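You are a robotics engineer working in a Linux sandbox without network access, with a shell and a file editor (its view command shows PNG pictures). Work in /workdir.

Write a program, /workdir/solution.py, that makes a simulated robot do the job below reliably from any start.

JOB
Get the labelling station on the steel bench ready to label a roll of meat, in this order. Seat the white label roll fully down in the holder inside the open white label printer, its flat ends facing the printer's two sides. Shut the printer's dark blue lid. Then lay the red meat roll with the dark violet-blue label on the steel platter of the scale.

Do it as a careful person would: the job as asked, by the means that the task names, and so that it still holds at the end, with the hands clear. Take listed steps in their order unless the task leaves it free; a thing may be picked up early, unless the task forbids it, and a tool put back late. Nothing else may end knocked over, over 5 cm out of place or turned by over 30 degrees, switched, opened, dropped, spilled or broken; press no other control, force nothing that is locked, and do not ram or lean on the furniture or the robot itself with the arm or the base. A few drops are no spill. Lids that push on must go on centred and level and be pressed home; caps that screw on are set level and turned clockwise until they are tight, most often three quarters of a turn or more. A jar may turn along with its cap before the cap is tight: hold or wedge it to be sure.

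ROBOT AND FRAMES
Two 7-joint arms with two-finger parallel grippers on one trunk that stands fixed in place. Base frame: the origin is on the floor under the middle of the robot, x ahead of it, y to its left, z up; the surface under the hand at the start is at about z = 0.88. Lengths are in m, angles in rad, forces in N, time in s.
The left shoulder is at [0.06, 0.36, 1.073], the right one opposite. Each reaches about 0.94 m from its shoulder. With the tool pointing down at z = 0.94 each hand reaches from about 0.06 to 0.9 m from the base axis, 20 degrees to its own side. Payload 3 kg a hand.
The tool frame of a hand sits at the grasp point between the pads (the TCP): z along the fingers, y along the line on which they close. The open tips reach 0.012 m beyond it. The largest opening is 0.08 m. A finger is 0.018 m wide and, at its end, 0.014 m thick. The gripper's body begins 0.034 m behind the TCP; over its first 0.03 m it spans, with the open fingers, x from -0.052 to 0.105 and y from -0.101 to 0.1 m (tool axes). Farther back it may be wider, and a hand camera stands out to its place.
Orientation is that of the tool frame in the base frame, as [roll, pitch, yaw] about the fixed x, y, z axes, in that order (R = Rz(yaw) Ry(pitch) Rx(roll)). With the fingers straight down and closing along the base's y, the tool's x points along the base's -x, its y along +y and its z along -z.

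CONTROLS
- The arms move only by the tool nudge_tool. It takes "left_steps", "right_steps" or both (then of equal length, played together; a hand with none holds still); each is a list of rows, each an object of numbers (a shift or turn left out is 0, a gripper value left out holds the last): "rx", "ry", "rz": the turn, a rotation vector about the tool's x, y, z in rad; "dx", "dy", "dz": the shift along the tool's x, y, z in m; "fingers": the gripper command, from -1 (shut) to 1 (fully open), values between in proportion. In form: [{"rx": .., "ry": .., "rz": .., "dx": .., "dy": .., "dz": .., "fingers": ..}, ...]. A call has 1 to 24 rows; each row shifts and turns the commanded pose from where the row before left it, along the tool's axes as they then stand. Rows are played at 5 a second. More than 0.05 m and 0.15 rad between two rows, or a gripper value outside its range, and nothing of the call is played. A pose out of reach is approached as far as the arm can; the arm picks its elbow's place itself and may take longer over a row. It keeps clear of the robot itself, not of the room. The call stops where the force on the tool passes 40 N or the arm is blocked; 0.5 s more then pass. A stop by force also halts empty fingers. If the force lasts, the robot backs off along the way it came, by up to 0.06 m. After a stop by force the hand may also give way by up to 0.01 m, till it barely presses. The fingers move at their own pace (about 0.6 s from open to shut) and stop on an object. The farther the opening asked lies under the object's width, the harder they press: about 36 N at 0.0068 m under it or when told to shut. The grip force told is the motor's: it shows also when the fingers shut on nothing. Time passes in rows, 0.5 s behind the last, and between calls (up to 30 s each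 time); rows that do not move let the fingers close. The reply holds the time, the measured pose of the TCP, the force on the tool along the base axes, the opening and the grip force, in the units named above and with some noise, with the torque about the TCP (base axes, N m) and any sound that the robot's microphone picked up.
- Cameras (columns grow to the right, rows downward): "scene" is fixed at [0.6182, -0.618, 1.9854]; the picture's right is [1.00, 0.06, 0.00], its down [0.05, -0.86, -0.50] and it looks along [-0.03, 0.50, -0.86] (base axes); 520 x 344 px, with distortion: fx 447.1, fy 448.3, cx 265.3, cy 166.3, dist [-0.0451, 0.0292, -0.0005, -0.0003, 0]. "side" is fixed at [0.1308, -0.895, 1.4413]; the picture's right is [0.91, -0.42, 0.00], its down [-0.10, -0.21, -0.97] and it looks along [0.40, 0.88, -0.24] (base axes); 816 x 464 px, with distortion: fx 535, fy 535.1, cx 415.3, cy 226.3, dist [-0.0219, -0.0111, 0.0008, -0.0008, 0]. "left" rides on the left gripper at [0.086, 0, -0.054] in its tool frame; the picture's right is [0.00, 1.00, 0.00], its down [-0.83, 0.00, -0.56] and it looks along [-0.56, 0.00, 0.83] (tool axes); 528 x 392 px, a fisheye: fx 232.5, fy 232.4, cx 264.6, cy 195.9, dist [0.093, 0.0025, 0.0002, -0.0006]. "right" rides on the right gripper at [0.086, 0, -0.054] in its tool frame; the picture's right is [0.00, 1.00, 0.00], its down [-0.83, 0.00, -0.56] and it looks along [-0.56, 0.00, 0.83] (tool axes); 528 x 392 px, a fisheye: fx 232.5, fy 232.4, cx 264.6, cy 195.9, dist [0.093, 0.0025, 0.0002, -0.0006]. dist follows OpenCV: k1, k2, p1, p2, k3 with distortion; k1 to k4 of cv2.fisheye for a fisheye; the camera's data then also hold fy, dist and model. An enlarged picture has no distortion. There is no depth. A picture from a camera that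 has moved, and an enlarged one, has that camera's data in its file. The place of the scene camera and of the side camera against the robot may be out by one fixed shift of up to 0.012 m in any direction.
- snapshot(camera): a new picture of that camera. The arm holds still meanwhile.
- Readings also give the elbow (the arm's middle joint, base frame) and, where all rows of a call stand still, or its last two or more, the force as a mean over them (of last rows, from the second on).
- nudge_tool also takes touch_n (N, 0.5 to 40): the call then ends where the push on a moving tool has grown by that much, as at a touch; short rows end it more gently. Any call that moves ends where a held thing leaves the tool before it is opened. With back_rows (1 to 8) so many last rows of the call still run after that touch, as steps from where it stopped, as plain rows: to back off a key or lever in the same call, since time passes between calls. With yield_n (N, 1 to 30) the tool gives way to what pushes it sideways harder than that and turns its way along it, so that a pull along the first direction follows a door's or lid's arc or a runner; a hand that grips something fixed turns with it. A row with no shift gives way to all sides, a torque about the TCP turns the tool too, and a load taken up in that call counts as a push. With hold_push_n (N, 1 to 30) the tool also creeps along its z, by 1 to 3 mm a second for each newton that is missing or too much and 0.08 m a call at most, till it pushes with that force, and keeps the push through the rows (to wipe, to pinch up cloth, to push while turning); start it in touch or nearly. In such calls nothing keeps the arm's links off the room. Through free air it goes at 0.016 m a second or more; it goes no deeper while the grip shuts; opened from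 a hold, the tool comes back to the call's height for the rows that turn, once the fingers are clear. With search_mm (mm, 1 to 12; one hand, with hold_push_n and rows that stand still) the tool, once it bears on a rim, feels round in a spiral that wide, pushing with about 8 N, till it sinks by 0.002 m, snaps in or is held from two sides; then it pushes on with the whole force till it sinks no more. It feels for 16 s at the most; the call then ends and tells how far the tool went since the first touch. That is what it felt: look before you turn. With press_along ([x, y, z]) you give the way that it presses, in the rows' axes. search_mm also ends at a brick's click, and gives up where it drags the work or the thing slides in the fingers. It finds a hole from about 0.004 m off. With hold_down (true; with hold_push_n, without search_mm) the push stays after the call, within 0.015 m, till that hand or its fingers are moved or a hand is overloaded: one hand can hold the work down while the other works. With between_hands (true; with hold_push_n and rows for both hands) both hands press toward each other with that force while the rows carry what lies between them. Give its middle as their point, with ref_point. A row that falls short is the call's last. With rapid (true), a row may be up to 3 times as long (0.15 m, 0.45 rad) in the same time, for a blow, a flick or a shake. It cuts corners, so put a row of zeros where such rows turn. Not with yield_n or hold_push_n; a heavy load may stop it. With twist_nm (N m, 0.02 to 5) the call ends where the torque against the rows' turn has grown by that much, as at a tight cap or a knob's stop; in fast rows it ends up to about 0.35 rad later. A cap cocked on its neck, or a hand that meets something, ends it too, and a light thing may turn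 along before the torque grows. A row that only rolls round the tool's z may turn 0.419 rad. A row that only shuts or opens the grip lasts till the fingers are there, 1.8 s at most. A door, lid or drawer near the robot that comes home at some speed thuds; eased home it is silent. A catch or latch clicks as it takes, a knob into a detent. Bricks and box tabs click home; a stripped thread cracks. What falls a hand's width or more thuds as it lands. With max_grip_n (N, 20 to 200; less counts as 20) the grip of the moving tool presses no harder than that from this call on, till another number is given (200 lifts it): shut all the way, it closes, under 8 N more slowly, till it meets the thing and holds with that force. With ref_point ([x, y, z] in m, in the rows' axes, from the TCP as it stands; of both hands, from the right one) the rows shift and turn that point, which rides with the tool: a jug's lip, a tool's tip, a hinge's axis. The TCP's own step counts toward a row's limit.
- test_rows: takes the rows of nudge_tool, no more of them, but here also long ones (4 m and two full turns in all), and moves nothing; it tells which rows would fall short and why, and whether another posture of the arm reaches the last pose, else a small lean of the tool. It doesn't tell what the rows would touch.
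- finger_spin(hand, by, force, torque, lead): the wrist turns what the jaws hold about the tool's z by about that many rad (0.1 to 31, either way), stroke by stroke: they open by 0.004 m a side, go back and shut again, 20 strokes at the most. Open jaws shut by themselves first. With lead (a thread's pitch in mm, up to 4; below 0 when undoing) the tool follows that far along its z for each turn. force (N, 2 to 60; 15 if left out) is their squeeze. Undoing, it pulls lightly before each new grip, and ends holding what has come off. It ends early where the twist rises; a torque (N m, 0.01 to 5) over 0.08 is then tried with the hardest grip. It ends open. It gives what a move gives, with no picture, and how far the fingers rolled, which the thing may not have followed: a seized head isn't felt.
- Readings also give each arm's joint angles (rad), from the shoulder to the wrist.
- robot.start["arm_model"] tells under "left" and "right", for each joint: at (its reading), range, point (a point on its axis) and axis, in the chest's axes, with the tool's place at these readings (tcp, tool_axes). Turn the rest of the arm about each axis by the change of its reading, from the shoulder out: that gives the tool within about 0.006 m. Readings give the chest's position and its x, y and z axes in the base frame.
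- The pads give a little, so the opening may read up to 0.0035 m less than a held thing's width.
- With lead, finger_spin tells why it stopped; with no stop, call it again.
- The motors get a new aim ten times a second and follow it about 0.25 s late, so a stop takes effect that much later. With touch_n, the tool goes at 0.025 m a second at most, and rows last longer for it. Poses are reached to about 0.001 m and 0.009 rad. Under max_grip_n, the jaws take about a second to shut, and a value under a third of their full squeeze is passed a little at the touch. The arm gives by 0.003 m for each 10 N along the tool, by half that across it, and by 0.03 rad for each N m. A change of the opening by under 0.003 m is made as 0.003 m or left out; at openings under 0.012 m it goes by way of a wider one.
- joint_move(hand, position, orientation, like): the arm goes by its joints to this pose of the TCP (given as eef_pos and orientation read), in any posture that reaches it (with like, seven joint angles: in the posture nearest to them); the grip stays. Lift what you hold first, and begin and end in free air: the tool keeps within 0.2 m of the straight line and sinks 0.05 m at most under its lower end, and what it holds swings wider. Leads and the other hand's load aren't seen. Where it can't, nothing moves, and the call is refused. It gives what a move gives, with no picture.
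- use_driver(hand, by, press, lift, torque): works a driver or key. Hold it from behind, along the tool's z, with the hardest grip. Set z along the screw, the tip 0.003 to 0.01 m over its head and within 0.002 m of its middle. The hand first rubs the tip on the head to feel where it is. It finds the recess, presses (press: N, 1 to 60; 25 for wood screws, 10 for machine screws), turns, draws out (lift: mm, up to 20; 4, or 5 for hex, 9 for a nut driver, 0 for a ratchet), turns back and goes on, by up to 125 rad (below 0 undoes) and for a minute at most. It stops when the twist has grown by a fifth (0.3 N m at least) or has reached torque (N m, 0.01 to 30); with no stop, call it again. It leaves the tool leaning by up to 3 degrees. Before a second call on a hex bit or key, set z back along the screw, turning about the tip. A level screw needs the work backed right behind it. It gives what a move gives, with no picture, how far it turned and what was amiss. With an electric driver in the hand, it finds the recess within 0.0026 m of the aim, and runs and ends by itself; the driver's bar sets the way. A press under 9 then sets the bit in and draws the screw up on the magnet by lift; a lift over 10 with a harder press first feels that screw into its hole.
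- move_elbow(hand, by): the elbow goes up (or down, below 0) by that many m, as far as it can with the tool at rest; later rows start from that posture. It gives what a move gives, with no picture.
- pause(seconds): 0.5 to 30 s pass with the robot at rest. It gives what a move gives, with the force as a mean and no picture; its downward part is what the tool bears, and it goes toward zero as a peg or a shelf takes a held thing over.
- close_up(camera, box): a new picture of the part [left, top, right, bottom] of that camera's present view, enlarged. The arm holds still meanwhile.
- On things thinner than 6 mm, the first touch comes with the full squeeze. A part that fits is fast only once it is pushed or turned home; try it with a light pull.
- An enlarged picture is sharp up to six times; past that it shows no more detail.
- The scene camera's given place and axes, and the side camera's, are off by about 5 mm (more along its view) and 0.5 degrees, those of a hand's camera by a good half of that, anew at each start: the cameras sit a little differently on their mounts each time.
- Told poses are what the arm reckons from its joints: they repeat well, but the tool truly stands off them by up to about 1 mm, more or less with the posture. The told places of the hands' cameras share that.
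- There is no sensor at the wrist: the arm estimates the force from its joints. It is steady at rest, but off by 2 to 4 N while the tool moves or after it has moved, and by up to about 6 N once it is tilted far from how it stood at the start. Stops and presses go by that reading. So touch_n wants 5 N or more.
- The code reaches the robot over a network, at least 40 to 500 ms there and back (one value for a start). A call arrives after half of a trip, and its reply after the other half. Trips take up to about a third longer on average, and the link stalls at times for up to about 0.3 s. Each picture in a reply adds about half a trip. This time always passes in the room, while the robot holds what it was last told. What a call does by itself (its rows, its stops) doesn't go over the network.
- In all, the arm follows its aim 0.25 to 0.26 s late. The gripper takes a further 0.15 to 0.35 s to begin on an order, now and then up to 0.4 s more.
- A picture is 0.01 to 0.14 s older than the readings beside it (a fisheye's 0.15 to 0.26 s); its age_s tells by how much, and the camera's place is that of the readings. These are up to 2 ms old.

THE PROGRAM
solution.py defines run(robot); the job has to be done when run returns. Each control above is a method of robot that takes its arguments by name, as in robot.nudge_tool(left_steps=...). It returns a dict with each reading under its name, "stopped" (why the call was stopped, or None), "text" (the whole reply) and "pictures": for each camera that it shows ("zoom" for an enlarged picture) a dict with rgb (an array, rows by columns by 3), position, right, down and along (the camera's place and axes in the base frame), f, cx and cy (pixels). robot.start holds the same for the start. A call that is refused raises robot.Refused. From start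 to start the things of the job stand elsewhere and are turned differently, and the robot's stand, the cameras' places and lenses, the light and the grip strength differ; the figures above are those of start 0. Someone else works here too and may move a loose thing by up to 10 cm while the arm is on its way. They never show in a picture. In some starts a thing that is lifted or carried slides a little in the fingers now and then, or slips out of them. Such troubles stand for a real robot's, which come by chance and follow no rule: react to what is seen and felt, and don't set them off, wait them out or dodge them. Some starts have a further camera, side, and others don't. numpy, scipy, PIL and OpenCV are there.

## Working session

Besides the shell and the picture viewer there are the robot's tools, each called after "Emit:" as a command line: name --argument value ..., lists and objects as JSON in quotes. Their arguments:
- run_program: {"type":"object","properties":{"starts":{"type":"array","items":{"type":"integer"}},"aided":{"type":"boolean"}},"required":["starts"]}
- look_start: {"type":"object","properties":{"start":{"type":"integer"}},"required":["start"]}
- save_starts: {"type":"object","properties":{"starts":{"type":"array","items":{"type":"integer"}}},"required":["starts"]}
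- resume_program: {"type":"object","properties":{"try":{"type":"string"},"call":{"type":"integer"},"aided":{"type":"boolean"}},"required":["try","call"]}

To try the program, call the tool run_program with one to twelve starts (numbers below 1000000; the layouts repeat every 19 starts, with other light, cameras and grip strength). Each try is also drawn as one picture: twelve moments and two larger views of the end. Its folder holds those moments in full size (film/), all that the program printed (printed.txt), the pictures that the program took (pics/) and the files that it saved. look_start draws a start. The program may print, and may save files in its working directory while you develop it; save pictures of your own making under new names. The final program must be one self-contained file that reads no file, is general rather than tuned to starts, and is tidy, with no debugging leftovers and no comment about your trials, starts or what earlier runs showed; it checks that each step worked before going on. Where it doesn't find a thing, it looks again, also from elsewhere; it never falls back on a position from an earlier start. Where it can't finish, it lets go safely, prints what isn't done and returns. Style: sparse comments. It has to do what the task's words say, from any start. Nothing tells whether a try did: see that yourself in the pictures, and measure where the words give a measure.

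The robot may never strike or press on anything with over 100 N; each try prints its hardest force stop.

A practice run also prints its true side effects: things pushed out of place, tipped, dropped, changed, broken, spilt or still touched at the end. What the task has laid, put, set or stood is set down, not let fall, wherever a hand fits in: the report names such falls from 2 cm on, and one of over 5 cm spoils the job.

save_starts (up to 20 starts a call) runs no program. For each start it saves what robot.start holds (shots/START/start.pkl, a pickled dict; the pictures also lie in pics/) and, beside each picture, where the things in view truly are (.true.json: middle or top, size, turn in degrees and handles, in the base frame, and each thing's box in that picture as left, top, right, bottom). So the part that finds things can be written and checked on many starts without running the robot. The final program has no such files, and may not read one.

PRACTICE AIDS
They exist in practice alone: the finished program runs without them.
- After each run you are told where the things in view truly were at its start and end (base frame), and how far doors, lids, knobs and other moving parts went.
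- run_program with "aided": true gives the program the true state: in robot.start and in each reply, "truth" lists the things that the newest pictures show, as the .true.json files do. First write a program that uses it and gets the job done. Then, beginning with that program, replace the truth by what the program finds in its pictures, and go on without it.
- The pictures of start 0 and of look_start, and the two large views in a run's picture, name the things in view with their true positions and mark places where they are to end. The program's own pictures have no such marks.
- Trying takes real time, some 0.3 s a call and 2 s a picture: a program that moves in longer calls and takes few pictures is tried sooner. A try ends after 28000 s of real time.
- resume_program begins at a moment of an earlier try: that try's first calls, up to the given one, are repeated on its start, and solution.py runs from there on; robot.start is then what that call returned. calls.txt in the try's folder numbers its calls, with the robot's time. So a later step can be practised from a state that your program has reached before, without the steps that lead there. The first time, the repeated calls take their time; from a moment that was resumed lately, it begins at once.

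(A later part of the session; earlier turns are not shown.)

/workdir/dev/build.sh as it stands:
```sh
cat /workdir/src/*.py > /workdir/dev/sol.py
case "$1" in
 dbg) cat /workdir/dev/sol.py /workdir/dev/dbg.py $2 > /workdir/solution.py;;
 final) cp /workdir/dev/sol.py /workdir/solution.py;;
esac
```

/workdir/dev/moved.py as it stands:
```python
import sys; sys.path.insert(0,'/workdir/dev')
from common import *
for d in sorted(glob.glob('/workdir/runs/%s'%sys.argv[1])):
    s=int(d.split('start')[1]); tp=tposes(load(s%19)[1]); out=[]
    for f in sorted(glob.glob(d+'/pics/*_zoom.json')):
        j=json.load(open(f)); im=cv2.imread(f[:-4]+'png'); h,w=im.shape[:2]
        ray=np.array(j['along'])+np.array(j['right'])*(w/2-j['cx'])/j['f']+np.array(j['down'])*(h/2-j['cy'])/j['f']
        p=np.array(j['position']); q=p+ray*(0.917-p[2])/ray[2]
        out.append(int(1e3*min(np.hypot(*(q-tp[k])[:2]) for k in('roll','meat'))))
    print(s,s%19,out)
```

Emit:
run_program --starts '[50018,120509,230026,340037,450010,560021,670051,780005,890016,990017,77795,31351]'

```text
start 50018: the program ran to its end; ended at 198 s after 115 calls; force stops 0; side effects: none; picture: runs/017_start50018/film.png
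truly, at the start (base frame, m): label roll middle [0.518, 0.031, 0.923], turned -3.0 degrees; label bay top [0.617, -0.178, 0.911], turned -110.0 degrees; printer lid middle [0.745, -0.225, 1.131], turned to 105.0 degrees (shut 0.0, open 105.0); one-pound ground sirloin roll middle [0.492, 0.252, 0.911], turned -70.0 degrees; scale platter top [0.866, 0.171, 0.98], turned -90.0 degrees; lid release middle [0.479, -0.209, 0.997], turned to -0.0 degrees (shut 0.0, open 14.0)
truly, at the end (base frame, m): label roll middle [0.612, -0.176, 0.955], turned -110.0 degrees; printer lid middle [0.594, -0.17, 1.007], turned to 0.1 degrees (shut 0.0, open 105.0); one-pound ground sirloin roll middle [0.837, 0.193, 1.011], turned -91.0 degrees; scale platter top [0.866, 0.171, 0.98], turned -90.0 degrees; steak key middle [0.617, 0.196, 0.931], slid to -0.0 (shut 0.0, open 0.002); chuck key middle [0.617, 0.251, 0.931], slid to -0.0 (shut 0.0, open 0.002); tare key middle [0.617, 0.141, 0.931], slid to -0.0 (shut 0.0, open 0.002); beef key middle [0.617, 0.306, 0.931], slid to -0.0 (shut 0.0, open 0.002); sale key middle [0.617, 0.086, 0.931], slid to -0.0 (shut 0.0, open 0.002); print key middle [0.617, 0.031, 0.931], slid to -0.0 (shut 0.0, open 0.002); label scale middle [0.8, 0.169, 0.93], turned -90.0 degrees; scanner key middle [0.65, 0.427, 0.911], slid to -0.0 (shut 0.0, open 0.002); date scanner middle [0.67, 0.43, 0.896], turned -82.0 degrees; bottle cap middle [0.7, -0.62, 1.054], turned -90.0 degrees; thermometer key middle [0.648, 0.532, 0.913], slid to -0.0 (shut 0.0, open 0.002); infrared thermometer middle [0.665, 0.53, 0.897], turned -96.0 degrees
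truly, parts that move: printer lid turns from 0 (shut) to 105 (open) degrees: 105 at the start, 0.1 to 105 on the way, 0.1 at the end; lid release turns from 0 (shut) to 14 (open) degrees: -0 at the start, -0 to 5.2 on the way, -0 at the end; beef key slides from 0 (shut) to 2 (open) mm: -0 at the start, -0 to -0 on the way, -0 at the end; chuck key slides from 0 (shut) to 2 (open) mm: -0 at the start, -0 to -0 on the way, -0 at the end; print key slides from 0 (shut) to 2 (open) mm: -0 at the start, -0 to -0 on the way, -0 at the end; sale key slides from 0 (shut) to 2 (open) mm: -0 at the start, -0 to -0 on the way, -0 at the end; tare key slides from 0 (shut) to 2 (open) mm: -0 at the start, -0 to -0 on the way, -0 at the end; right drawer slides from 0 (shut) to 400 (open) mm: 0 at the start, 0 to 0 on the way, 0 at the end
all done

start 120509: the program ran to its end; ended at 197 s after 115 calls; force stops 0; side effects: none; picture: runs/017_start120509/film.png
truly, at the start (base frame, m): label roll middle [0.379, 0.001, 0.923], turned 132.0 degrees; label bay top [0.567, -0.228, 0.911], turned -110.0 degrees; printer lid middle [0.695, -0.275, 1.131], turned to 105.0 degrees (shut 0.0, open 105.0); one-pound ground sirloin roll middle [0.426, 0.249, 0.911], turned -129.0 degrees; scale platter top [0.816, 0.121, 0.98], turned -90.0 degrees
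truly, at the end (base frame, m): label roll middle [0.565, -0.23, 0.956], turned 70.0 degrees; printer lid middle [0.544, -0.22, 1.007], turned to 0.1 degrees (shut 0.0, open 105.0); one-pound ground sirloin roll middle [0.809, 0.128, 1.011], turned -91.0 degrees; scale platter top [0.816, 0.121, 0.98], turned -90.0 degrees; steak key middle [0.567, 0.146, 0.931], slid to -0.0 (shut 0.0, open 0.002); chuck key middle [0.567, 0.201, 0.931], slid to -0.0 (shut 0.0, open 0.002); tare key middle [0.567, 0.091, 0.931], slid to -0.0 (shut 0.0, open 0.002); beef key middle [0.567, 0.256, 0.931], slid to -0.0 (shut 0.0, open 0.002); sale key middle [0.567, 0.036, 0.931], slid to -0.0 (shut 0.0, open 0.002); label scale middle [0.75, 0.119, 0.93], turned -90.0 degrees; print key middle [0.567, -0.019, 0.931], slid to -0.0 (shut 0.0, open 0.002); scanner key middle [0.6, 0.377, 0.911], slid to -0.0 (shut 0.0, open 0.002); date scanner middle [0.62, 0.38, 0.896], turned -82.0 degrees; bottle cap middle [0.65, -0.67, 1.054], turned -90.0 degrees; thermometer key middle [0.598, 0.482, 0.913], slid to -0.0 (shut 0.0, open 0.002); infrared thermometer middle [0.615, 0.48, 0.897], turned -96.0 degrees
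truly, parts that move: printer lid turns from 0 (shut) to 105 (open) degrees: 105 at the start, 0.1 to 105 on the way, 0.1 at the end; beef key slides from 0 (shut) to 2 (open) mm: -0 at the start, -0 to -0 on the way, -0 at the end; chuck key slides from 0 (shut) to 2 (open) mm: -0 at the start, -0 to -0 on the way, -0 at the end; steak key slides from 0 (shut) to 2 (open) mm: -0 at the start, -0 to -0 on the way, -0 at the end; lid release turns from 0 (shut) to 14 (open) degrees: -0 at the start, -0 to 4.8 on the way, -0 at the end; lid spring pin slides from -1 (shut) to 7 (open) mm: 7 at the start, 0.3 to 7 on the way, 0.3 at the end; print key slides from 0 (shut) to 2 (open) mm: -0 at the start, -0 to -0 on the way, -0 at the end; sale key slides from 0 (shut) to 2 (open) mm: -0 at the start, -0 to -0 on the way, -0 at the end
all done

start 230026: the program ran to its end; ended at 189 s after 115 calls; force stops 0; side effects: none; picture: runs/017_start230026/film.png
truly, at the start (base frame, m): label roll middle [0.395, 0.054, 0.923], turned 173.0 degrees; label bay top [0.517, -0.178, 0.911], turned -110.0 degrees; printer lid middle [0.645, -0.225, 1.131], turned to 105.0 degrees (shut 0.0, open 105.0); one-pound ground sirloin roll middle [0.317, 0.298, 0.911], turned -133.0 degrees; scale platter top [0.766, 0.171, 0.98], turned -90.0 degrees; lid spring pin middle [0.411, -0.188, 1.001], slid to 0.007 (shut -0.001, open 0.007); lid release middle [0.379, -0.209, 0.997], turned to -0.0 degrees (shut 0.0, open 14.0)
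truly, at the end (base frame, m): label roll middle [0.517, -0.179, 0.956], turned 70.0 degrees; label bay top [0.517, -0.178, 0.911], turned -110.0 degrees; printer lid middle [0.494, -0.17, 1.007], turned to 0.1 degrees (shut 0.0, open 105.0); one-pound ground sirloin roll middle [0.763, 0.169, 1.011], turned -92.0 degrees; scale platter top [0.766, 0.171, 0.98], turned -90.0 degrees; label scale middle [0.7, 0.169, 0.93], turned -90.0 degrees; steak key middle [0.517, 0.196, 0.931], slid to -0.0 (shut 0.0, open 0.002); chuck key middle [0.517, 0.251, 0.931], slid to -0.0 (shut 0.0, open 0.002); tare key middle [0.517, 0.141, 0.931], slid to -0.0 (shut 0.0, open 0.002); beef key middle [0.517, 0.306, 0.931], slid to -0.0 (shut 0.0, open 0.002); sale key middle [0.517, 0.086, 0.931], slid to -0.0 (shut 0.0, open 0.002); print key middle [0.517, 0.031, 0.931], slid to -0.0 (shut 0.0, open 0.002); bottle cap middle [0.6, -0.62, 1.054], turned -90.0 degrees; scanner key middle [0.55, 0.427, 0.911], slid to -0.0 (shut 0.0, open 0.002); date scanner middle [0.57, 0.43, 0.896], turned -82.0 degrees; sanitizer bottle middle [0.6, -0.62, 0.964], turned -90.0 degrees
truly, parts that move: printer lid turns from 0 (shut) to 105 (open) degrees: 105 at the start, -0 to 105 on the way, 0.1 at the end; lid spring pin slides from -1 (shut) to 7 (open) mm: 7 at the start, 0 to 7 on the way, 0.3 at the end; lid release turns from 0 (shut) to 14 (open) degrees: -0 at the start, -0 to 5.1 on the way, -0 at the end; beef key slides from 0 (shut) to 2 (open) mm: -0 at the start, -0 to -0 on the way, -0 at the end; chuck key slides from 0 (shut) to 2 (open) mm: -0 at the start, -0 to -0 on the way, -0 at the end; steak key slides from 0 (shut) to 2 (open) mm: -0 at the start, -0 to -0 on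 the way, -0 at the end; tare key slides from 0 (shut) to 2 (open) mm: -0 at the start, -0 to -0 on the way, -0 at the end; sale key slides from 0 (shut) to 2 (open) mm: -0 at the start, -0 to -0 on the way, -0 at the end
all done

start 340037: the program ran to its end; ended at 196 s after 127 calls; force stops 0; side effects: none; picture: runs/017_start340037/film.png
truly, at the start (base frame, m): label roll middle [0.291, 0.043, 0.923], turned 98.0 degrees; label bay top [0.517, -0.178, 0.911], turned -110.0 degrees; printer lid middle [0.645, -0.225, 1.131], turned to 105.0 degrees (shut 0.0, open 105.0); one-pound ground sirloin roll middle [0.38, 0.434, 0.911], turned -89.0 degrees; scale platter top [0.766, 0.171, 0.98], turned -90.0 degrees; lid release middle [0.379, -0.209, 0.997], turned to -0.0 degrees (shut 0.0, open 14.0)
truly, at the end (base frame, m): label roll middle [0.517, -0.178, 0.955], turned -109.0 degrees; label bay top [0.517, -0.178, 0.911], turned -110.0 degrees; printer lid middle [0.494, -0.17, 1.007], turned to 0.1 degrees (shut 0.0, open 105.0); one-pound ground sirloin roll middle [0.765, 0.169, 1.011], turned -91.0 degrees; scale platter top [0.766, 0.171, 0.98], turned -90.0 degrees; label scale middle [0.7, 0.169, 0.93], turned -90.0 degrees; steak key middle [0.517, 0.196, 0.931], slid to -0.0 (shut 0.0, open 0.002); chuck key middle [0.517, 0.251, 0.931], slid to -0.0 (shut 0.0, open 0.002); tare key middle [0.517, 0.141, 0.931], slid to -0.0 (shut 0.0, open 0.002); beef key middle [0.517, 0.306, 0.931], slid to -0.0 (shut 0.0, open 0.002); sale key middle [0.517, 0.086, 0.931], slid to -0.0 (shut 0.0, open 0.002); print key middle [0.517, 0.031, 0.931], slid to -0.0 (shut 0.0, open 0.002); bottle cap middle [0.6, -0.62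, 1.054], turned -90.0 degrees; scanner key middle [0.55, 0.427, 0.911], slid to -0.0 (shut 0.0, open 0.002); date scanner middle [0.57, 0.43, 0.896], turned -82.0 degrees; sanitizer bottle middle [0.6, -0.62, 0.964], turned -90.0 degrees
truly, parts that move: printer lid turns from 0 (shut) to 105 (open) degrees: 105 at the start, 0.1 to 105 on the way, 0.1 at the end; lid release turns from 0 (shut) to 14 (open) degrees: -0 at the start, -0 to 5.1 on the way, -0 at the end; beef key slides from 0 (shut) to 2 (open) mm: -0 at the start, -0 to -0 on the way, -0 at the end; chuck key slides from 0 (shut) to 2 (open) mm: -0 at the start, -0 to -0 on the way, -0 at the end; steak key slides from 0 (shut) to 2 (open) mm: -0 at the start, -0 to -0 on the way, -0 at the end; tare key slides from 0 (shut) to 2 (open) mm: -0 at the start, -0 to -0 on the way, -0 at the end; sale key slides from 0 (shut) to 2 (open) mm: -0 at the start, -0 to -0 on the way, -0 at the end; scanner key slides from 0 (shut) to 2 (open) mm: -0 at the start, -0 to -0 on the way, -0 at the end
all done

start 450010: the program ran to its end; ended at 198 s after 115 calls; force stops 0; side effects: none; picture: runs/017_start450010/film.png
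truly, at the start (base frame, m): label roll middle [0.337, 0.11, 0.923], turned -118.0 degrees; label bay top [0.567, -0.128, 0.911], turned -110.0 degrees; printer lid middle [0.695, -0.175, 1.131], turned to 105.0 degrees (shut 0.0, open 105.0); one-pound ground sirloin roll middle [0.371, 0.275, 0.911], turned -92.0 degrees; scale platter top [0.812, 0.211, 0.98], turned -91.0 degrees; lid release middle [0.429, -0.159, 0.997], turned to -0.0 degrees (shut 0.0, open 14.0)
truly, at the end (base frame, m): label roll middle [0.566, -0.128, 0.956], turned 70.0 degrees; printer lid middle [0.544, -0.12, 1.007], turned to 0.1 degrees (shut 0.0, open 105.0); one-pound ground sirloin roll middle [0.824, 0.218, 1.011], turned -91.0 degrees; scale platter top [0.812, 0.211, 0.98], turned -91.0 degrees; steak key middle [0.563, 0.241, 0.931], slid to -0.0 (shut 0.0, open 0.002); chuck key middle [0.565, 0.296, 0.931], slid to -0.0 (shut 0.0, open 0.002); tare key middle [0.562, 0.186, 0.931], slid to -0.0 (shut 0.0, open 0.002); beef key middle [0.566, 0.351, 0.931], slid to -0.0 (shut 0.0, open 0.002); label scale middle [0.746, 0.211, 0.93], turned -91.0 degrees; sale key middle [0.561, 0.131, 0.931], slid to -0.0 (shut 0.0, open 0.002); print key middle [0.56, 0.076, 0.931], slid to -0.0 (shut 0.0, open 0.002); scanner key middle [0.6, 0.477, 0.911], slid to -0.0 (shut 0.0, open 0.002); bottle cap middle [0.65, -0.57, 1.054], turned -90.0 degrees; date scanner middle [0.62, 0.48, 0.896], turned -82.0 degrees; thermometer key middle [0.598, 0.582, 0.913], slid to -0.0 (shut 0.0, open 0.002)
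truly, parts that move: printer lid turns from 0 (shut) to 105 (open) degrees: 105 at the start, 0.1 to 105 on the way, 0.1 at the end; lid release turns from 0 (shut) to 14 (open) degrees: -0 at the start, -0 to 5.1 on the way, -0 at the end; chuck key slides from 0 (shut) to 2 (open) mm: -0 at the start, -0 to -0 on the way, -0 at the end; steak key slides from 0 (shut) to 2 (open) mm: -0 at the start, -0 to -0 on the way, -0 at the end; beef key slides from 0 (shut) to 2 (open) mm: -0 at the start, -0 to -0 on the way, -0 at the end; tare key slides from 0 (shut) to 2 (open) mm: -0 at the start, -0 to -0 on the way, -0 at the end; sale key slides from 0 (shut) to 2 (open) mm: -0 at the start, -0 to -0 on the way, -0 at the end; print key slides from 0 (shut) to 2 (open) mm: -0 at the start, -0 to -0 on the way, -0 at the end
all done

start 560021: the program ran to its end; ended at 181 s after 125 calls; force stops 1, the hardest at 40 N; side effects: none; picture: runs/017_start560021/film.png
truly, at the start (base frame, m): label roll middle [0.434, 0.003, 0.923], turned 174.0 degrees; label bay top [0.567, -0.178, 0.911], turned -110.0 degrees; printer lid middle [0.695, -0.225, 1.131], turned to 105.0 degrees (shut 0.0, open 105.0); one-pound ground sirloin roll middle [0.424, 0.326, 0.911], turned -40.0 degrees; scale platter top [0.816, 0.171, 0.98], turned -90.0 degrees
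truly, at the end (base frame, m): label roll middle [0.571, -0.179, 0.956], turned 71.0 degrees; printer lid middle [0.544, -0.17, 1.007], turned to 0.1 degrees (shut 0.0, open 105.0); one-pound ground sirloin roll middle [0.828, 0.183, 1.011], turned -91.0 degrees; scale platter top [0.816, 0.171, 0.98], turned -90.0 degrees; steak key middle [0.567, 0.196, 0.931], slid to -0.0 (shut 0.0, open 0.002); chuck key middle [0.567, 0.251, 0.931], slid to -0.0 (shut 0.0, open 0.002); tare key middle [0.567, 0.141, 0.931], slid to -0.0 (shut 0.0, open 0.002); beef key middle [0.567, 0.306, 0.931], slid to -0.0 (shut 0.0, open 0.002); label scale middle [0.75, 0.169, 0.93], turned -90.0 degrees; sale key middle [0.567, 0.086, 0.931], slid to -0.0 (shut 0.0, open 0.002); print key middle [0.567, 0.031, 0.931], slid to -0.0 (shut 0.0, open 0.002); scanner key middle [0.6, 0.427, 0.911], slid to -0.0 (shut 0.0, open 0.002); date scanner middle [0.62, 0.43, 0.896], turned -82.0 degrees; bottle cap middle [0.65, -0.62, 1.054], turned -90.0 degrees; thermometer key middle [0.598, 0.532, 0.913], slid to -0.0 (shut 0.0, open 0.002); infrared thermometer middle [0.615, 0.53, 0.897], turned -96.0 degrees
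truly, parts that move: printer lid turns from 0 (shut) to 105 (open) degrees: 105 at the start, 0.1 to 105 on the way, 0.1 at the end; beef key slides from 0 (shut) to 2 (open) mm: -0 at the start, -0 to -0 on the way, -0 at the end; chuck key slides from 0 (shut) to 2 (open) mm: -0 at the start, -0 to -0 on the way, -0 at the end; steak key slides from 0 (shut) to 2 (open) mm: -0 at the start, -0 to -0 on the way, -0 at the end; tare key slides from 0 (shut) to 2 (open) mm: -0 at the start, -0 to -0 on the way, -0 at the end; lid release turns from 0 (shut) to 14 (open) degrees: -0 at the start, -0 to 5.1 on the way, -0 at the end; print key slides from 0 (shut) to 2 (open) mm: -0 at the start, -0 to -0 on the way, -0 at the end; sale key slides from 0 (shut) to 2 (open) mm: -0 at the start, -0 to -0 on the way, -0 at the end
all done

start 670051: the program ran to its end; ended at 182 s after 117 calls; force stops 0; side effects: none; picture: runs/017_start670051/film.png
truly, at the start (base frame, m): label roll middle [0.276, 0.122, 0.923], turned 97.0 degrees; label bay top [0.517, -0.178, 0.911], turned -110.0 degrees; printer lid middle [0.645, -0.225, 1.131], turned to 105.0 degrees (shut 0.0, open 105.0); one-pound ground sirloin roll middle [0.28, 0.352, 0.911], turned 96.0 degrees; scale platter top [0.766, 0.171, 0.98], turned -90.0 degrees; lid release middle [0.379, -0.209, 0.997], turned to -0.0 degrees (shut 0.0, open 14.0)
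truly, at the end (base frame, m): label roll middle [0.516, -0.178, 0.955], turned -111.0 degrees; label bay top [0.517, -0.178, 0.911], turned -110.0 degrees; printer lid middle [0.494, -0.17, 1.007], turned to 0.1 degrees (shut 0.0, open 105.0); one-pound ground sirloin roll middle [0.758, 0.166, 1.011], turned 88.0 degrees; scale platter top [0.766, 0.171, 0.98], turned -90.0 degrees; label scale middle [0.7, 0.169, 0.93], turned -90.0 degrees; steak key middle [0.517, 0.196, 0.931], slid to -0.0 (shut 0.0, open 0.002); chuck key middle [0.517, 0.251, 0.931], slid to -0.0 (shut 0.0, open 0.002); tare key middle [0.517, 0.141, 0.931], slid to -0.0 (shut 0.0, open 0.002); beef key middle [0.517, 0.306, 0.931], slid to -0.0 (shut 0.0, open 0.002); sale key middle [0.517, 0.086, 0.931], slid to -0.0 (shut 0.0, open 0.002); print key middle [0.517, 0.031, 0.931], slid to -0.0 (shut 0.0, open 0.002); bottle cap middle [0.6, -0.62, 1.054], turned -90.0 degrees; scanner key middle [0.55, 0.427, 0.911], slid to -0.0 (shut 0.0, open 0.002); date scanner middle [0.57, 0.43, 0.896], turned -82.0 degrees; sanitizer bottle middle [0.6, -0.62, 0.964], turned -90.0 degrees
truly, parts that move: printer lid turns from 0 (shut) to 105 (open) degrees: 105 at the start, 0 to 105 on the way, 0.1 at the end; lid release turns from 0 (shut) to 14 (open) degrees: -0 at the start, -0 to 5.2 on the way, -0 at the end; beef key slides from 0 (shut) to 2 (open) mm: -0 at the start, -0 to -0 on the way, -0 at the end; chuck key slides from 0 (shut) to 2 (open) mm: -0 at the start, -0 to -0 on the way, -0 at the end; steak key slides from 0 (shut) to 2 (open) mm: -0 at the start, -0 to -0 on the way, -0 at the end; tare key slides from 0 (shut) to 2 (open) mm: -0 at the start, -0 to -0 on the way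, -0 at the end; sale key slides from 0 (shut) to 2 (open) mm: -0 at the start, -0 to -0 on the way, -0 at the end; scanner key slides from 0 (shut) to 2 (open) mm: -0 at the start, -0 to -0 on the way, -0 at the end
all done

start 780005: the program ran to its end; ended at 202 s after 115 calls; force stops 0; side effects: none; picture: runs/017_start780005/film.png
truly, at the start (base frame, m): label roll middle [0.35, -0.058, 0.923], turned 135.0 degrees; printer lid middle [0.745, -0.275, 1.131], turned to 105.0 degrees (shut 0.0, open 105.0); one-pound ground sirloin roll middle [0.467, 0.273, 0.911], turned -176.0 degrees; scale platter top [0.866, 0.121, 0.98], turned -90.0 degrees
truly, at the end (base frame, m): label roll middle [0.615, -0.228, 0.956], turned 71.0 degrees; printer lid middle [0.594, -0.22, 1.007], turned to 0.1 degrees (shut 0.0, open 105.0); one-pound ground sirloin roll middle [0.824, 0.141, 1.011], turned 88.0 degrees; scale platter top [0.866, 0.121, 0.98], turned -90.0 degrees; steak key middle [0.617, 0.146, 0.931], slid to -0.0 (shut 0.0, open 0.002); tare key middle [0.617, 0.091, 0.931], slid to -0.0 (shut 0.0, open 0.002); chuck key middle [0.617, 0.201, 0.931], slid to -0.0 (shut 0.0, open 0.002); sale key middle [0.617, 0.036, 0.931], slid to -0.0 (shut 0.0, open 0.002); beef key middle [0.617, 0.256, 0.931], slid to -0.0 (shut 0.0, open 0.002); print key middle [0.617, -0.019, 0.931], slid to -0.0 (shut 0.0, open 0.002); label scale middle [0.8, 0.119, 0.93], turned -90.0 degrees; scanner key middle [0.65, 0.377, 0.911], slid to -0.0 (shut 0.0, open 0.002); date scanner middle [0.67, 0.38, 0.896], turned -82.0 degrees; bottle cap middle [0.7, -0.67, 1.054], turned -90.0 degrees; thermometer key middle [0.648, 0.482, 0.913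], slid to -0.0 (shut 0.0, open 0.002)
truly, parts that move: printer lid turns from 0 (shut) to 105 (open) degrees: 105 at the start, 0 to 105 on the way, 0.1 at the end; beef key slides from 0 (shut) to 2 (open) mm: -0 at the start, -0 to -0 on the way, -0 at the end; lid release turns from 0 (shut) to 14 (open) degrees: -0 at the start, -0 to 4.9 on the way, -0 at the end; lid spring pin slides from -1 (shut) to 7 (open) mm: 7 at the start, 0.2 to 7 on the way, 0.3 at the end; print key slides from 0 (shut) to 2 (open) mm: -0 at the start, -0 to -0 on the way, -0 at the end; sale key slides from 0 (shut) to 2 (open) mm: -0 at the start, -0 to -0 on the way, -0 at the end; tare key slides from 0 (shut) to 2 (open) mm: -0 at the start, -0 to -0 on the way, -0 at the end; right drawer slides from 0 (shut) to 400 (open) mm: 0 at the start, 0 to 0 on the way, 0 at the end
all done

start 890016: the program ran to its end; ended at 181 s after 115 calls; force stops 0; side effects: none; picture: runs/017_start890016/film.png
truly, at the start (base frame, m): label roll middle [0.44, 0.066, 0.923], turned 80.0 degrees; label bay top [0.567, -0.228, 0.911], turned -110.0 degrees; printer lid middle [0.695, -0.275, 1.131], turned to 105.0 degrees (shut 0.0, open 105.0); one-pound ground sirloin roll middle [0.323, 0.258, 0.911], turned 142.0 degrees; scale platter top [0.838, 0.12, 0.98], turned -84.0 degrees
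truly, at the end (base frame, m): label roll middle [0.567, -0.228, 0.955], turned -109.0 degrees; printer lid middle [0.544, -0.22, 1.007], turned to 0.1 degrees (shut 0.0, open 105.0); one-pound ground sirloin roll middle [0.797, 0.133, 1.011], turned 95.0 degrees; scale platter top [0.838, 0.12, 0.98], turned -84.0 degrees; chuck key middle [0.581, 0.172, 0.931], slid to -0.0 (shut 0.0, open 0.002); steak key middle [0.587, 0.117, 0.931], slid to -0.0 (shut 0.0, open 0.002); beef key middle [0.575, 0.226, 0.931], slid to -0.0 (shut 0.0, open 0.002); tare key middle [0.593, 0.062, 0.931], slid to -0.0 (shut 0.0, open 0.002); sale key middle [0.6, 0.008, 0.931], slid to -0.0 (shut 0.0, open 0.002); label scale middle [0.772, 0.111, 0.93], turned -84.0 degrees; print key middle [0.606, -0.047, 0.931], slid to -0.0 (shut 0.0, open 0.002); scanner key middle [0.6, 0.377, 0.911], slid to -0.0 (shut 0.0, open 0.002); date scanner middle [0.62, 0.38, 0.896], turned -82.0 degrees; bottle cap middle [0.65, -0.67, 1.054], turned -90.0 degrees; thermometer key middle [0.598, 0.482, 0.913], slid to -0.0 (shut 0.0, open 0.002); lid release middle [0.429, -0.259, 0.997], turned to -0.0 degrees (shut 0.0, open 14.0)
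truly, parts that move: printer lid turns from 0 (shut) to 105 (open) degrees: 105 at the start, -0 to 105 on the way, 0.1 at the end; beef key slides from 0 (shut) to 2 (open) mm: -0 at the start, -0 to -0 on the way, -0 at the end; chuck key slides from 0 (shut) to 2 (open) mm: -0 at the start, -0 to -0 on the way, -0 at the end; lid release turns from 0 (shut) to 14 (open) degrees: -0 at the start, -0 to 5.1 on the way, -0 at the end; lid spring pin slides from -1 (shut) to 7 (open) mm: 7 at the start, 0 to 7 on the way, 0.3 at the end; print key slides from 0 (shut) to 2 (open) mm: -0 at the start, -0 to -0 on the way, -0 at the end; sale key slides from 0 (shut) to 2 (open) mm: -0 at the start, -0 to -0 on the way, -0 at the end; tare key slides from 0 (shut) to 2 (open) mm: -0 at the start, -0 to -0 on the way, -0 at the end
all done

start 990017: the program ran to its end; ended at 192 s after 115 calls; force stops 0; side effects: none; picture: runs/017_start990017/film.png
truly, at the start (base frame, m): label roll middle [0.439, 0.074, 0.923], turned 31.0 degrees; label bay top [0.567, -0.178, 0.911], turned -110.0 degrees; printer lid middle [0.695, -0.225, 1.131], turned to 105.0 degrees (shut 0.0, open 105.0); one-pound ground sirloin roll middle [0.44, 0.392, 0.911], turned -75.0 degrees; scale platter top [0.759, 0.164, 0.98], turned 90.0 degrees; lid release middle [0.429, -0.209, 0.997], turned to -0.0 degrees (shut 0.0, open 14.0)
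truly, at the end (base frame, m): label roll middle [0.567, -0.179, 0.956], turned -109.0 degrees; printer lid middle [0.544, -0.17, 1.007], turned to 0.1 degrees (shut 0.0, open 105.0); one-pound ground sirloin roll middle [0.761, 0.163, 1.011], turned -90.0 degrees; scale platter top [0.759, 0.164, 0.98], turned 90.0 degrees; label scale middle [0.825, 0.166, 0.93], turned 90.0 degrees; scanner key middle [0.6, 0.427, 0.911], slid to -0.0 (shut 0.0, open 0.002); bottle cap middle [0.65, -0.62, 1.054], turned -90.0 degrees; date scanner middle [0.62, 0.43, 0.896], turned -82.0 degrees; label scale cord middle [0.924, 0.128, 0.89]; thermometer key middle [0.598, 0.532, 0.913], slid to -0.0 (shut 0.0, open 0.002)
truly, parts that move: printer lid turns from 0 (shut) to 105 (open) degrees: 105 at the start, 0.1 to 105 on the way, 0.1 at the end; lid release turns from 0 (shut) to 14 (open) degrees: -0 at the start, -0 to 5.2 on the way, -0 at the end; lid spring pin slides from -1 (shut) to 7 (open) mm: 7 at the start, 0.2 to 7 on the way, 0.3 at the end; right drawer slides from 0 (shut) to 400 (open) mm: 0 at the start, 0 to 0 on the way, 0 at the end; scanner key slides from 0 (shut) to 2 (open) mm: -0 at the start, -0 to -0 on the way, -0 at the end; thermometer key slides from 0 (shut) to 2 (open) mm: -0 at the start, -0 to -0 on the way, -0 at the end; middle drawer slides from 0 (shut) to 400 (open) mm: 0 at the start, 0 to 0 on the way, 0 at the end; steak key slides from 0 (shut) to 2 (open) mm: -0 at the start, -0 to -0 on the way, -0 at the end
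all done

start 77795: the program ran to its end; ended at 277 s after 151 calls; force stops 0; side effects: none; picture: runs/017_start77795/film.png
truly, at the start (base frame, m): label roll middle [0.316, 0.002, 0.923], turned -34.0 degrees; label bay top [0.517, -0.228, 0.911], turned -110.0 degrees; printer lid middle [0.645, -0.275, 1.131], turned to 105.0 degrees (shut 0.0, open 105.0); one-pound ground sirloin roll middle [0.27, 0.283, 0.911], turned 123.0 degrees; scale platter top [0.869, 0.137, 0.98], turned -83.0 degrees; lid spring pin middle [0.411, -0.238, 1.001], slid to 0.007 (shut -0.001, open 0.007); lid release middle [0.379, -0.259, 0.997], turned to -0.0 degrees (shut 0.0, open 14.0); label printer middle [0.513, -0.231, 0.94], turned -110.0 degrees
truly, at the end (base frame, m): label roll middle [0.515, -0.227, 0.955], turned -109.0 degrees; label bay top [0.517, -0.228, 0.911], turned -110.0 degrees; printer lid middle [0.494, -0.22, 1.007], turned to 0.1 degrees (shut 0.0, open 105.0); one-pound ground sirloin roll middle [0.779, 0.162, 1.011], turned 96.0 degrees; scale platter top [0.869, 0.137, 0.98], turned -83.0 degrees; chuck key middle [0.612, 0.186, 0.931], slid to -0.0 (shut 0.0, open 0.002); steak key middle [0.619, 0.132, 0.931], slid to -0.0 (shut 0.0, open 0.002); beef key middle [0.606, 0.241, 0.931], slid to -0.0 (shut 0.0, open 0.002); tare key middle [0.625, 0.077, 0.931], slid to -0.0 (shut 0.0, open 0.002); sale key middle [0.632, 0.023, 0.931], slid to -0.0 (shut 0.0, open 0.002); label scale middle [0.804, 0.127, 0.93], turned -83.0 degrees; print key middle [0.638, -0.032, 0.931], slid to -0.0 (shut 0.0, open 0.002); bottle cap middle [0.6, -0.67, 1.054], turned -90.0 degrees; scanner key middle [0.55, 0.377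, 0.911], slid to -0.0 (shut 0.0, open 0.002); date scanner middle [0.57, 0.38, 0.896], turned -82.0 degrees; label scale cord middle [0.947, 0.123, 0.979]
truly, parts that move: printer lid turns from 0 (shut) to 105 (open) degrees: 105 at the start, 0.1 to 105 on the way, 0.1 at the end; lid spring pin slides from -1 (shut) to 7 (open) mm: 7 at the start, 0.3 to 7 on the way, 0.3 at the end; lid release turns from 0 (shut) to 14 (open) degrees: -0 at the start, -0 to 5.2 on the way, -0 at the end; scanner key slides from 0 (shut) to 2 (open) mm: -0 at the start, -0 to -0 on the way, -0 at the end; beef key slides from 0 (shut) to 2 (open) mm: -0 at the start, -0 to -0 on the way, -0 at the end; thermometer key slides from 0 (shut) to 2 (open) mm: -0 at the start, -0 to -0 on the way, -0 at the end; print key slides from 0 (shut) to 2 (open) mm: -0 at the start, -0 to -0 on the way, -0 at the end; sale key slides from 0 (shut) to 2 (open) mm: -0 at the start, -0 to -0 on the way, -0 at the end
all done

start 31351: the program ran to its end; ended at 176 s after 115 calls; force stops 0; side effects: none; picture: runs/017_start31351/film.png
truly, at the start (base frame, m): label roll middle [0.299, -0.142, 0.923], turned 165.0 degrees; label bay top [0.567, -0.178, 0.911], turned -110.0 degrees; printer lid middle [0.695, -0.225, 1.131], turned to 105.0 degrees (shut 0.0, open 105.0); one-pound ground sirloin roll middle [0.389, 0.263, 0.911], turned -176.0 degrees; scale platter top [0.816, 0.171, 0.98], turned -90.0 degrees; lid release middle [0.429, -0.209, 0.997], turned to -0.0 degrees (shut 0.0, open 14.0)
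truly, at the end (base frame, m): label roll middle [0.566, -0.177, 0.956], turned 70.0 degrees; printer lid middle [0.544, -0.17, 1.007], turned to 0.1 degrees (shut 0.0, open 105.0); one-pound ground sirloin roll middle [0.822, 0.17, 1.011], turned 89.0 degrees; scale platter top [0.816, 0.171, 0.98], turned -90.0 degrees; steak key middle [0.567, 0.196, 0.931], slid to -0.0 (shut 0.0, open 0.002); chuck key middle [0.567, 0.251, 0.931], slid to -0.0 (shut 0.0, open 0.002); tare key middle [0.567, 0.141, 0.931], slid to -0.0 (shut 0.0, open 0.002); beef key middle [0.567, 0.306, 0.931], slid to -0.0 (shut 0.0, open 0.002); sale key middle [0.567, 0.086, 0.931], slid to -0.0 (shut 0.0, open 0.002); label scale middle [0.75, 0.169, 0.93], turned -90.0 degrees; print key middle [0.567, 0.031, 0.931], slid to -0.0 (shut 0.0, open 0.002); scanner key middle [0.6, 0.427, 0.911], slid to -0.0 (shut 0.0, open 0.002); bottle cap middle [0.65, -0.62, 1.054], turned -90.0 degrees; date scanner middle [0.62, 0.43, 0.896], turned -82.0 degrees; thermometer key middle [0.598, 0.532, 0.913], slid to -0.0 (shut 0.0, open 0.002); infrared thermometer middle [0.615, 0.53, 0.897], turned -96.0 degrees
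truly, parts that move: printer lid turns from 0 (shut) to 105 (open) degrees: 105 at the start, 0.1 to 105 on the way, 0.1 at the end; lid release turns from 0 (shut) to 14 (open) degrees: -0 at the start, -0 to 5.2 on the way, -0 at the end; beef key slides from 0 (shut) to 2 (open) mm: -0 at the start, -0 to -0 on the way, -0 at the end; chuck key slides from 0 (shut) to 2 (open) mm: -0 at the start, -0 to -0 on the way, -0 at the end; steak key slides from 0 (shut) to 2 (open) mm: -0 at the start, -0 to -0 on the way, -0 at the end; tare key slides from 0 (shut) to 2 (open) mm: -0 at the start, -0 to -0 on the way, -0 at the end; print key slides from 0 (shut) to 2 (open) mm: -0 at the start, -0 to -0 on the way, -0 at the end; sale key slides from 0 (shut) to 2 (open) mm: -0 at the start, -0 to -0 on the way, -0 at the end
all done
```

```bash
cd /workdir && ls runs | tail -20 && cp solution.py /tmp/solution_before.py && sh dev/build.sh >/dev/null 2>&1; wc -l solution.py dev/sol.py; for d in runs/017_*; do echo "== $d $(wc -l < $d/calls.txt)"; cat $d/printed.txt | head -20; done
```

```text
015_start212
015_start213
015_start214
015_start215
015_start216
015_start217
015_start218
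016_start212
017_start120509
017_start230026
017_start31351
017_start340037
017_start450010
017_start50018
017_start560021
017_start670051
017_start77795
017_start780005
017_start890016
017_start990017
 1008 solution.py
 1008 dev/sol.py
 2016 total
== runs/017_start120509 115
all done
== runs/017_start230026 115
all done
== runs/017_start31351 115
all done
== runs/017_start340037 127
all done
== runs/017_start450010 115
all done
== runs/017_start50018 115
all done
== runs/017_start560021 125
all done
== runs/017_start670051 117
all done
== runs/017_start77795 151
all done
== runs/017_start780005 115
all done
== runs/017_start890016 115
all done
== runs/017_start990017 115
all done
```

```bash
cd /workdir && python3 dev/moved.py '017*' 2>&1 | tail -60; d=$(ls -d runs/017_*560021*); ls $d; cut -c1-220 $d/calls.txt | head -140
```

```text
120509 11 [10, 7, 22, 8]
230026 12 [9, 4, 14, 3]
31351 1 [3, 3, 22, 5]
340037 13 [1, 10, 1, 6, 12, 4]
450010 14 [8, 2, 19, 4]
50018 10 [2, 3, 17, 1]
560021 15 [6, 1, 8, 2, 16, 8]
670051 16 [6, 1, 23, 1]
77795 9 [2, 3, 14, 7, 142, 158]
780005 17 [5, 3, 19, 3]
890016 18 [6, 1, 23, 1]
990017 3 [7, 3, 18, 2]
calls.txt
film
film.png
pics
printed.txt
solution.py
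1 1.8 s nudge_tool
2 2.9 s pause
3 2.9 s snapshot
4 4.8 s nudge_tool
5 5.8 s pause
6 5.9 s snapshot
7 9.1 s nudge_tool
8 11.7 s nudge_tool
9 12.7 s pause
10 12.8 s snapshot
11 17.0 s nudge_tool
12 18.1 s pause
13 18.2 s snapshot
14 20.2 s nudge_tool
15 21.3 s pause
16 21.4 s snapshot
17 22.6 s nudge_tool
18 23.6 s pause
19 23.7 s snapshot
20 26.2 s nudge_tool
21 27.3 s pause
22 27.4 s snapshot
23 29.1 s nudge_tool
24 30.2 s pause
25 30.3 s snapshot
26 32.1 s nudge_tool
27 33.1 s pause
28 33.2 s snapshot
29 36.9 s test_rows
30 40.2 s nudge_tool
31 41.3 s pause
32 41.4 s snapshot
33 41.5 s close_up
34 43.2 s nudge_tool
35 44.3 s pause
36 44.4 s snapshot
37 44.5 s close_up
38 45.3 s test_rows
39 46.7 s nudge_tool
40 48.0 s nudge_tool
41 49.1 s pause
42 49.1 s snapshot
43 49.3 s close_up
44 51.0 s nudge_tool
45 52.1 s pause
46 52.2 s snapshot
47 52.3 s close_up
48 53.6 s nudge_tool
49 56.5 s nudge_tool
50 58.5 s nudge_tool
51 59.5 s pause
52 61.5 s nudge_tool
53 62.6 s pause
54 63.4 s nudge_tool
55 64.5 s pause
56 68.4 s nudge_tool
57 69.5 s pause
58 70.6 s pause
59 70.7 s snapshot
60 72.0 s nudge_tool
61 73.9 s nudge_tool
62 74.8 s nudge_tool
63 78.9 s nudge_tool
64 79.9 s pause
65 81.5 s nudge_tool
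66 86.9 s nudge_tool
67 88.3 s nudge_tool
68 89.3 s nudge_tool
69 90.3 s pause
70 90.4 s snapshot
71 92.9 s nudge_tool
72 95.7 s nudge_tool
73 97.9 s nudge_tool
74 103.3 s nudge_tool
75 106.1 s nudge_tool
76 109.7 s nudge_tool
77 112.3 s nudge_tool
78 114.3 s nudge_tool
79 115.2 s nudge_tool
80 116.3 s pause
81 116.4 s snapshot
82 119.6 s nudge_tool
83 122.7 s nudge_tool
84 123.8 s pause
85 123.9 s snapshot
86 126.5 s nudge_tool
87 127.6 s pause
88 127.7 s snapshot
89 129.5 s nudge_tool
90 130.6 s pause
91 130.7 s snapshot
92 132.4 s nudge_tool
93 133.5 s pause
94 133.6 s snapshot
95 139.1 s test_rows
96 141.7 s nudge_tool
97 142.7 s pause
98 142.8 s snapshot
99 142.9 s close_up
100 144.8 s nudge_tool
101 145.9 s pause
102 146.0 s snapshot
103 146.1 s close_up
104 147.8 s nudge_tool
105 150.7 s nudge_tool
106 152.6 s nudge_tool
107 153.7 s pause
108 155.5 s nudge_tool
109 156.6 s pause
110 156.7 s test_rows
111 160.7 s nudge_tool
112 161.8 s pause
113 162.5 s nudge_tool
114 163.6 s pause
115 166.2 s nudge_tool
116 167.3 s pause
117 168.7 s nudge_tool
118 170.0 s nudge_tool
119 171.0 s nudge_tool
120 174.4 s nudge_tool
121 175.4 s pause
122 175.5 s snapshot
123 180.2 s pause
124 181.3 s pause
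125 181.3 s snapshot
```

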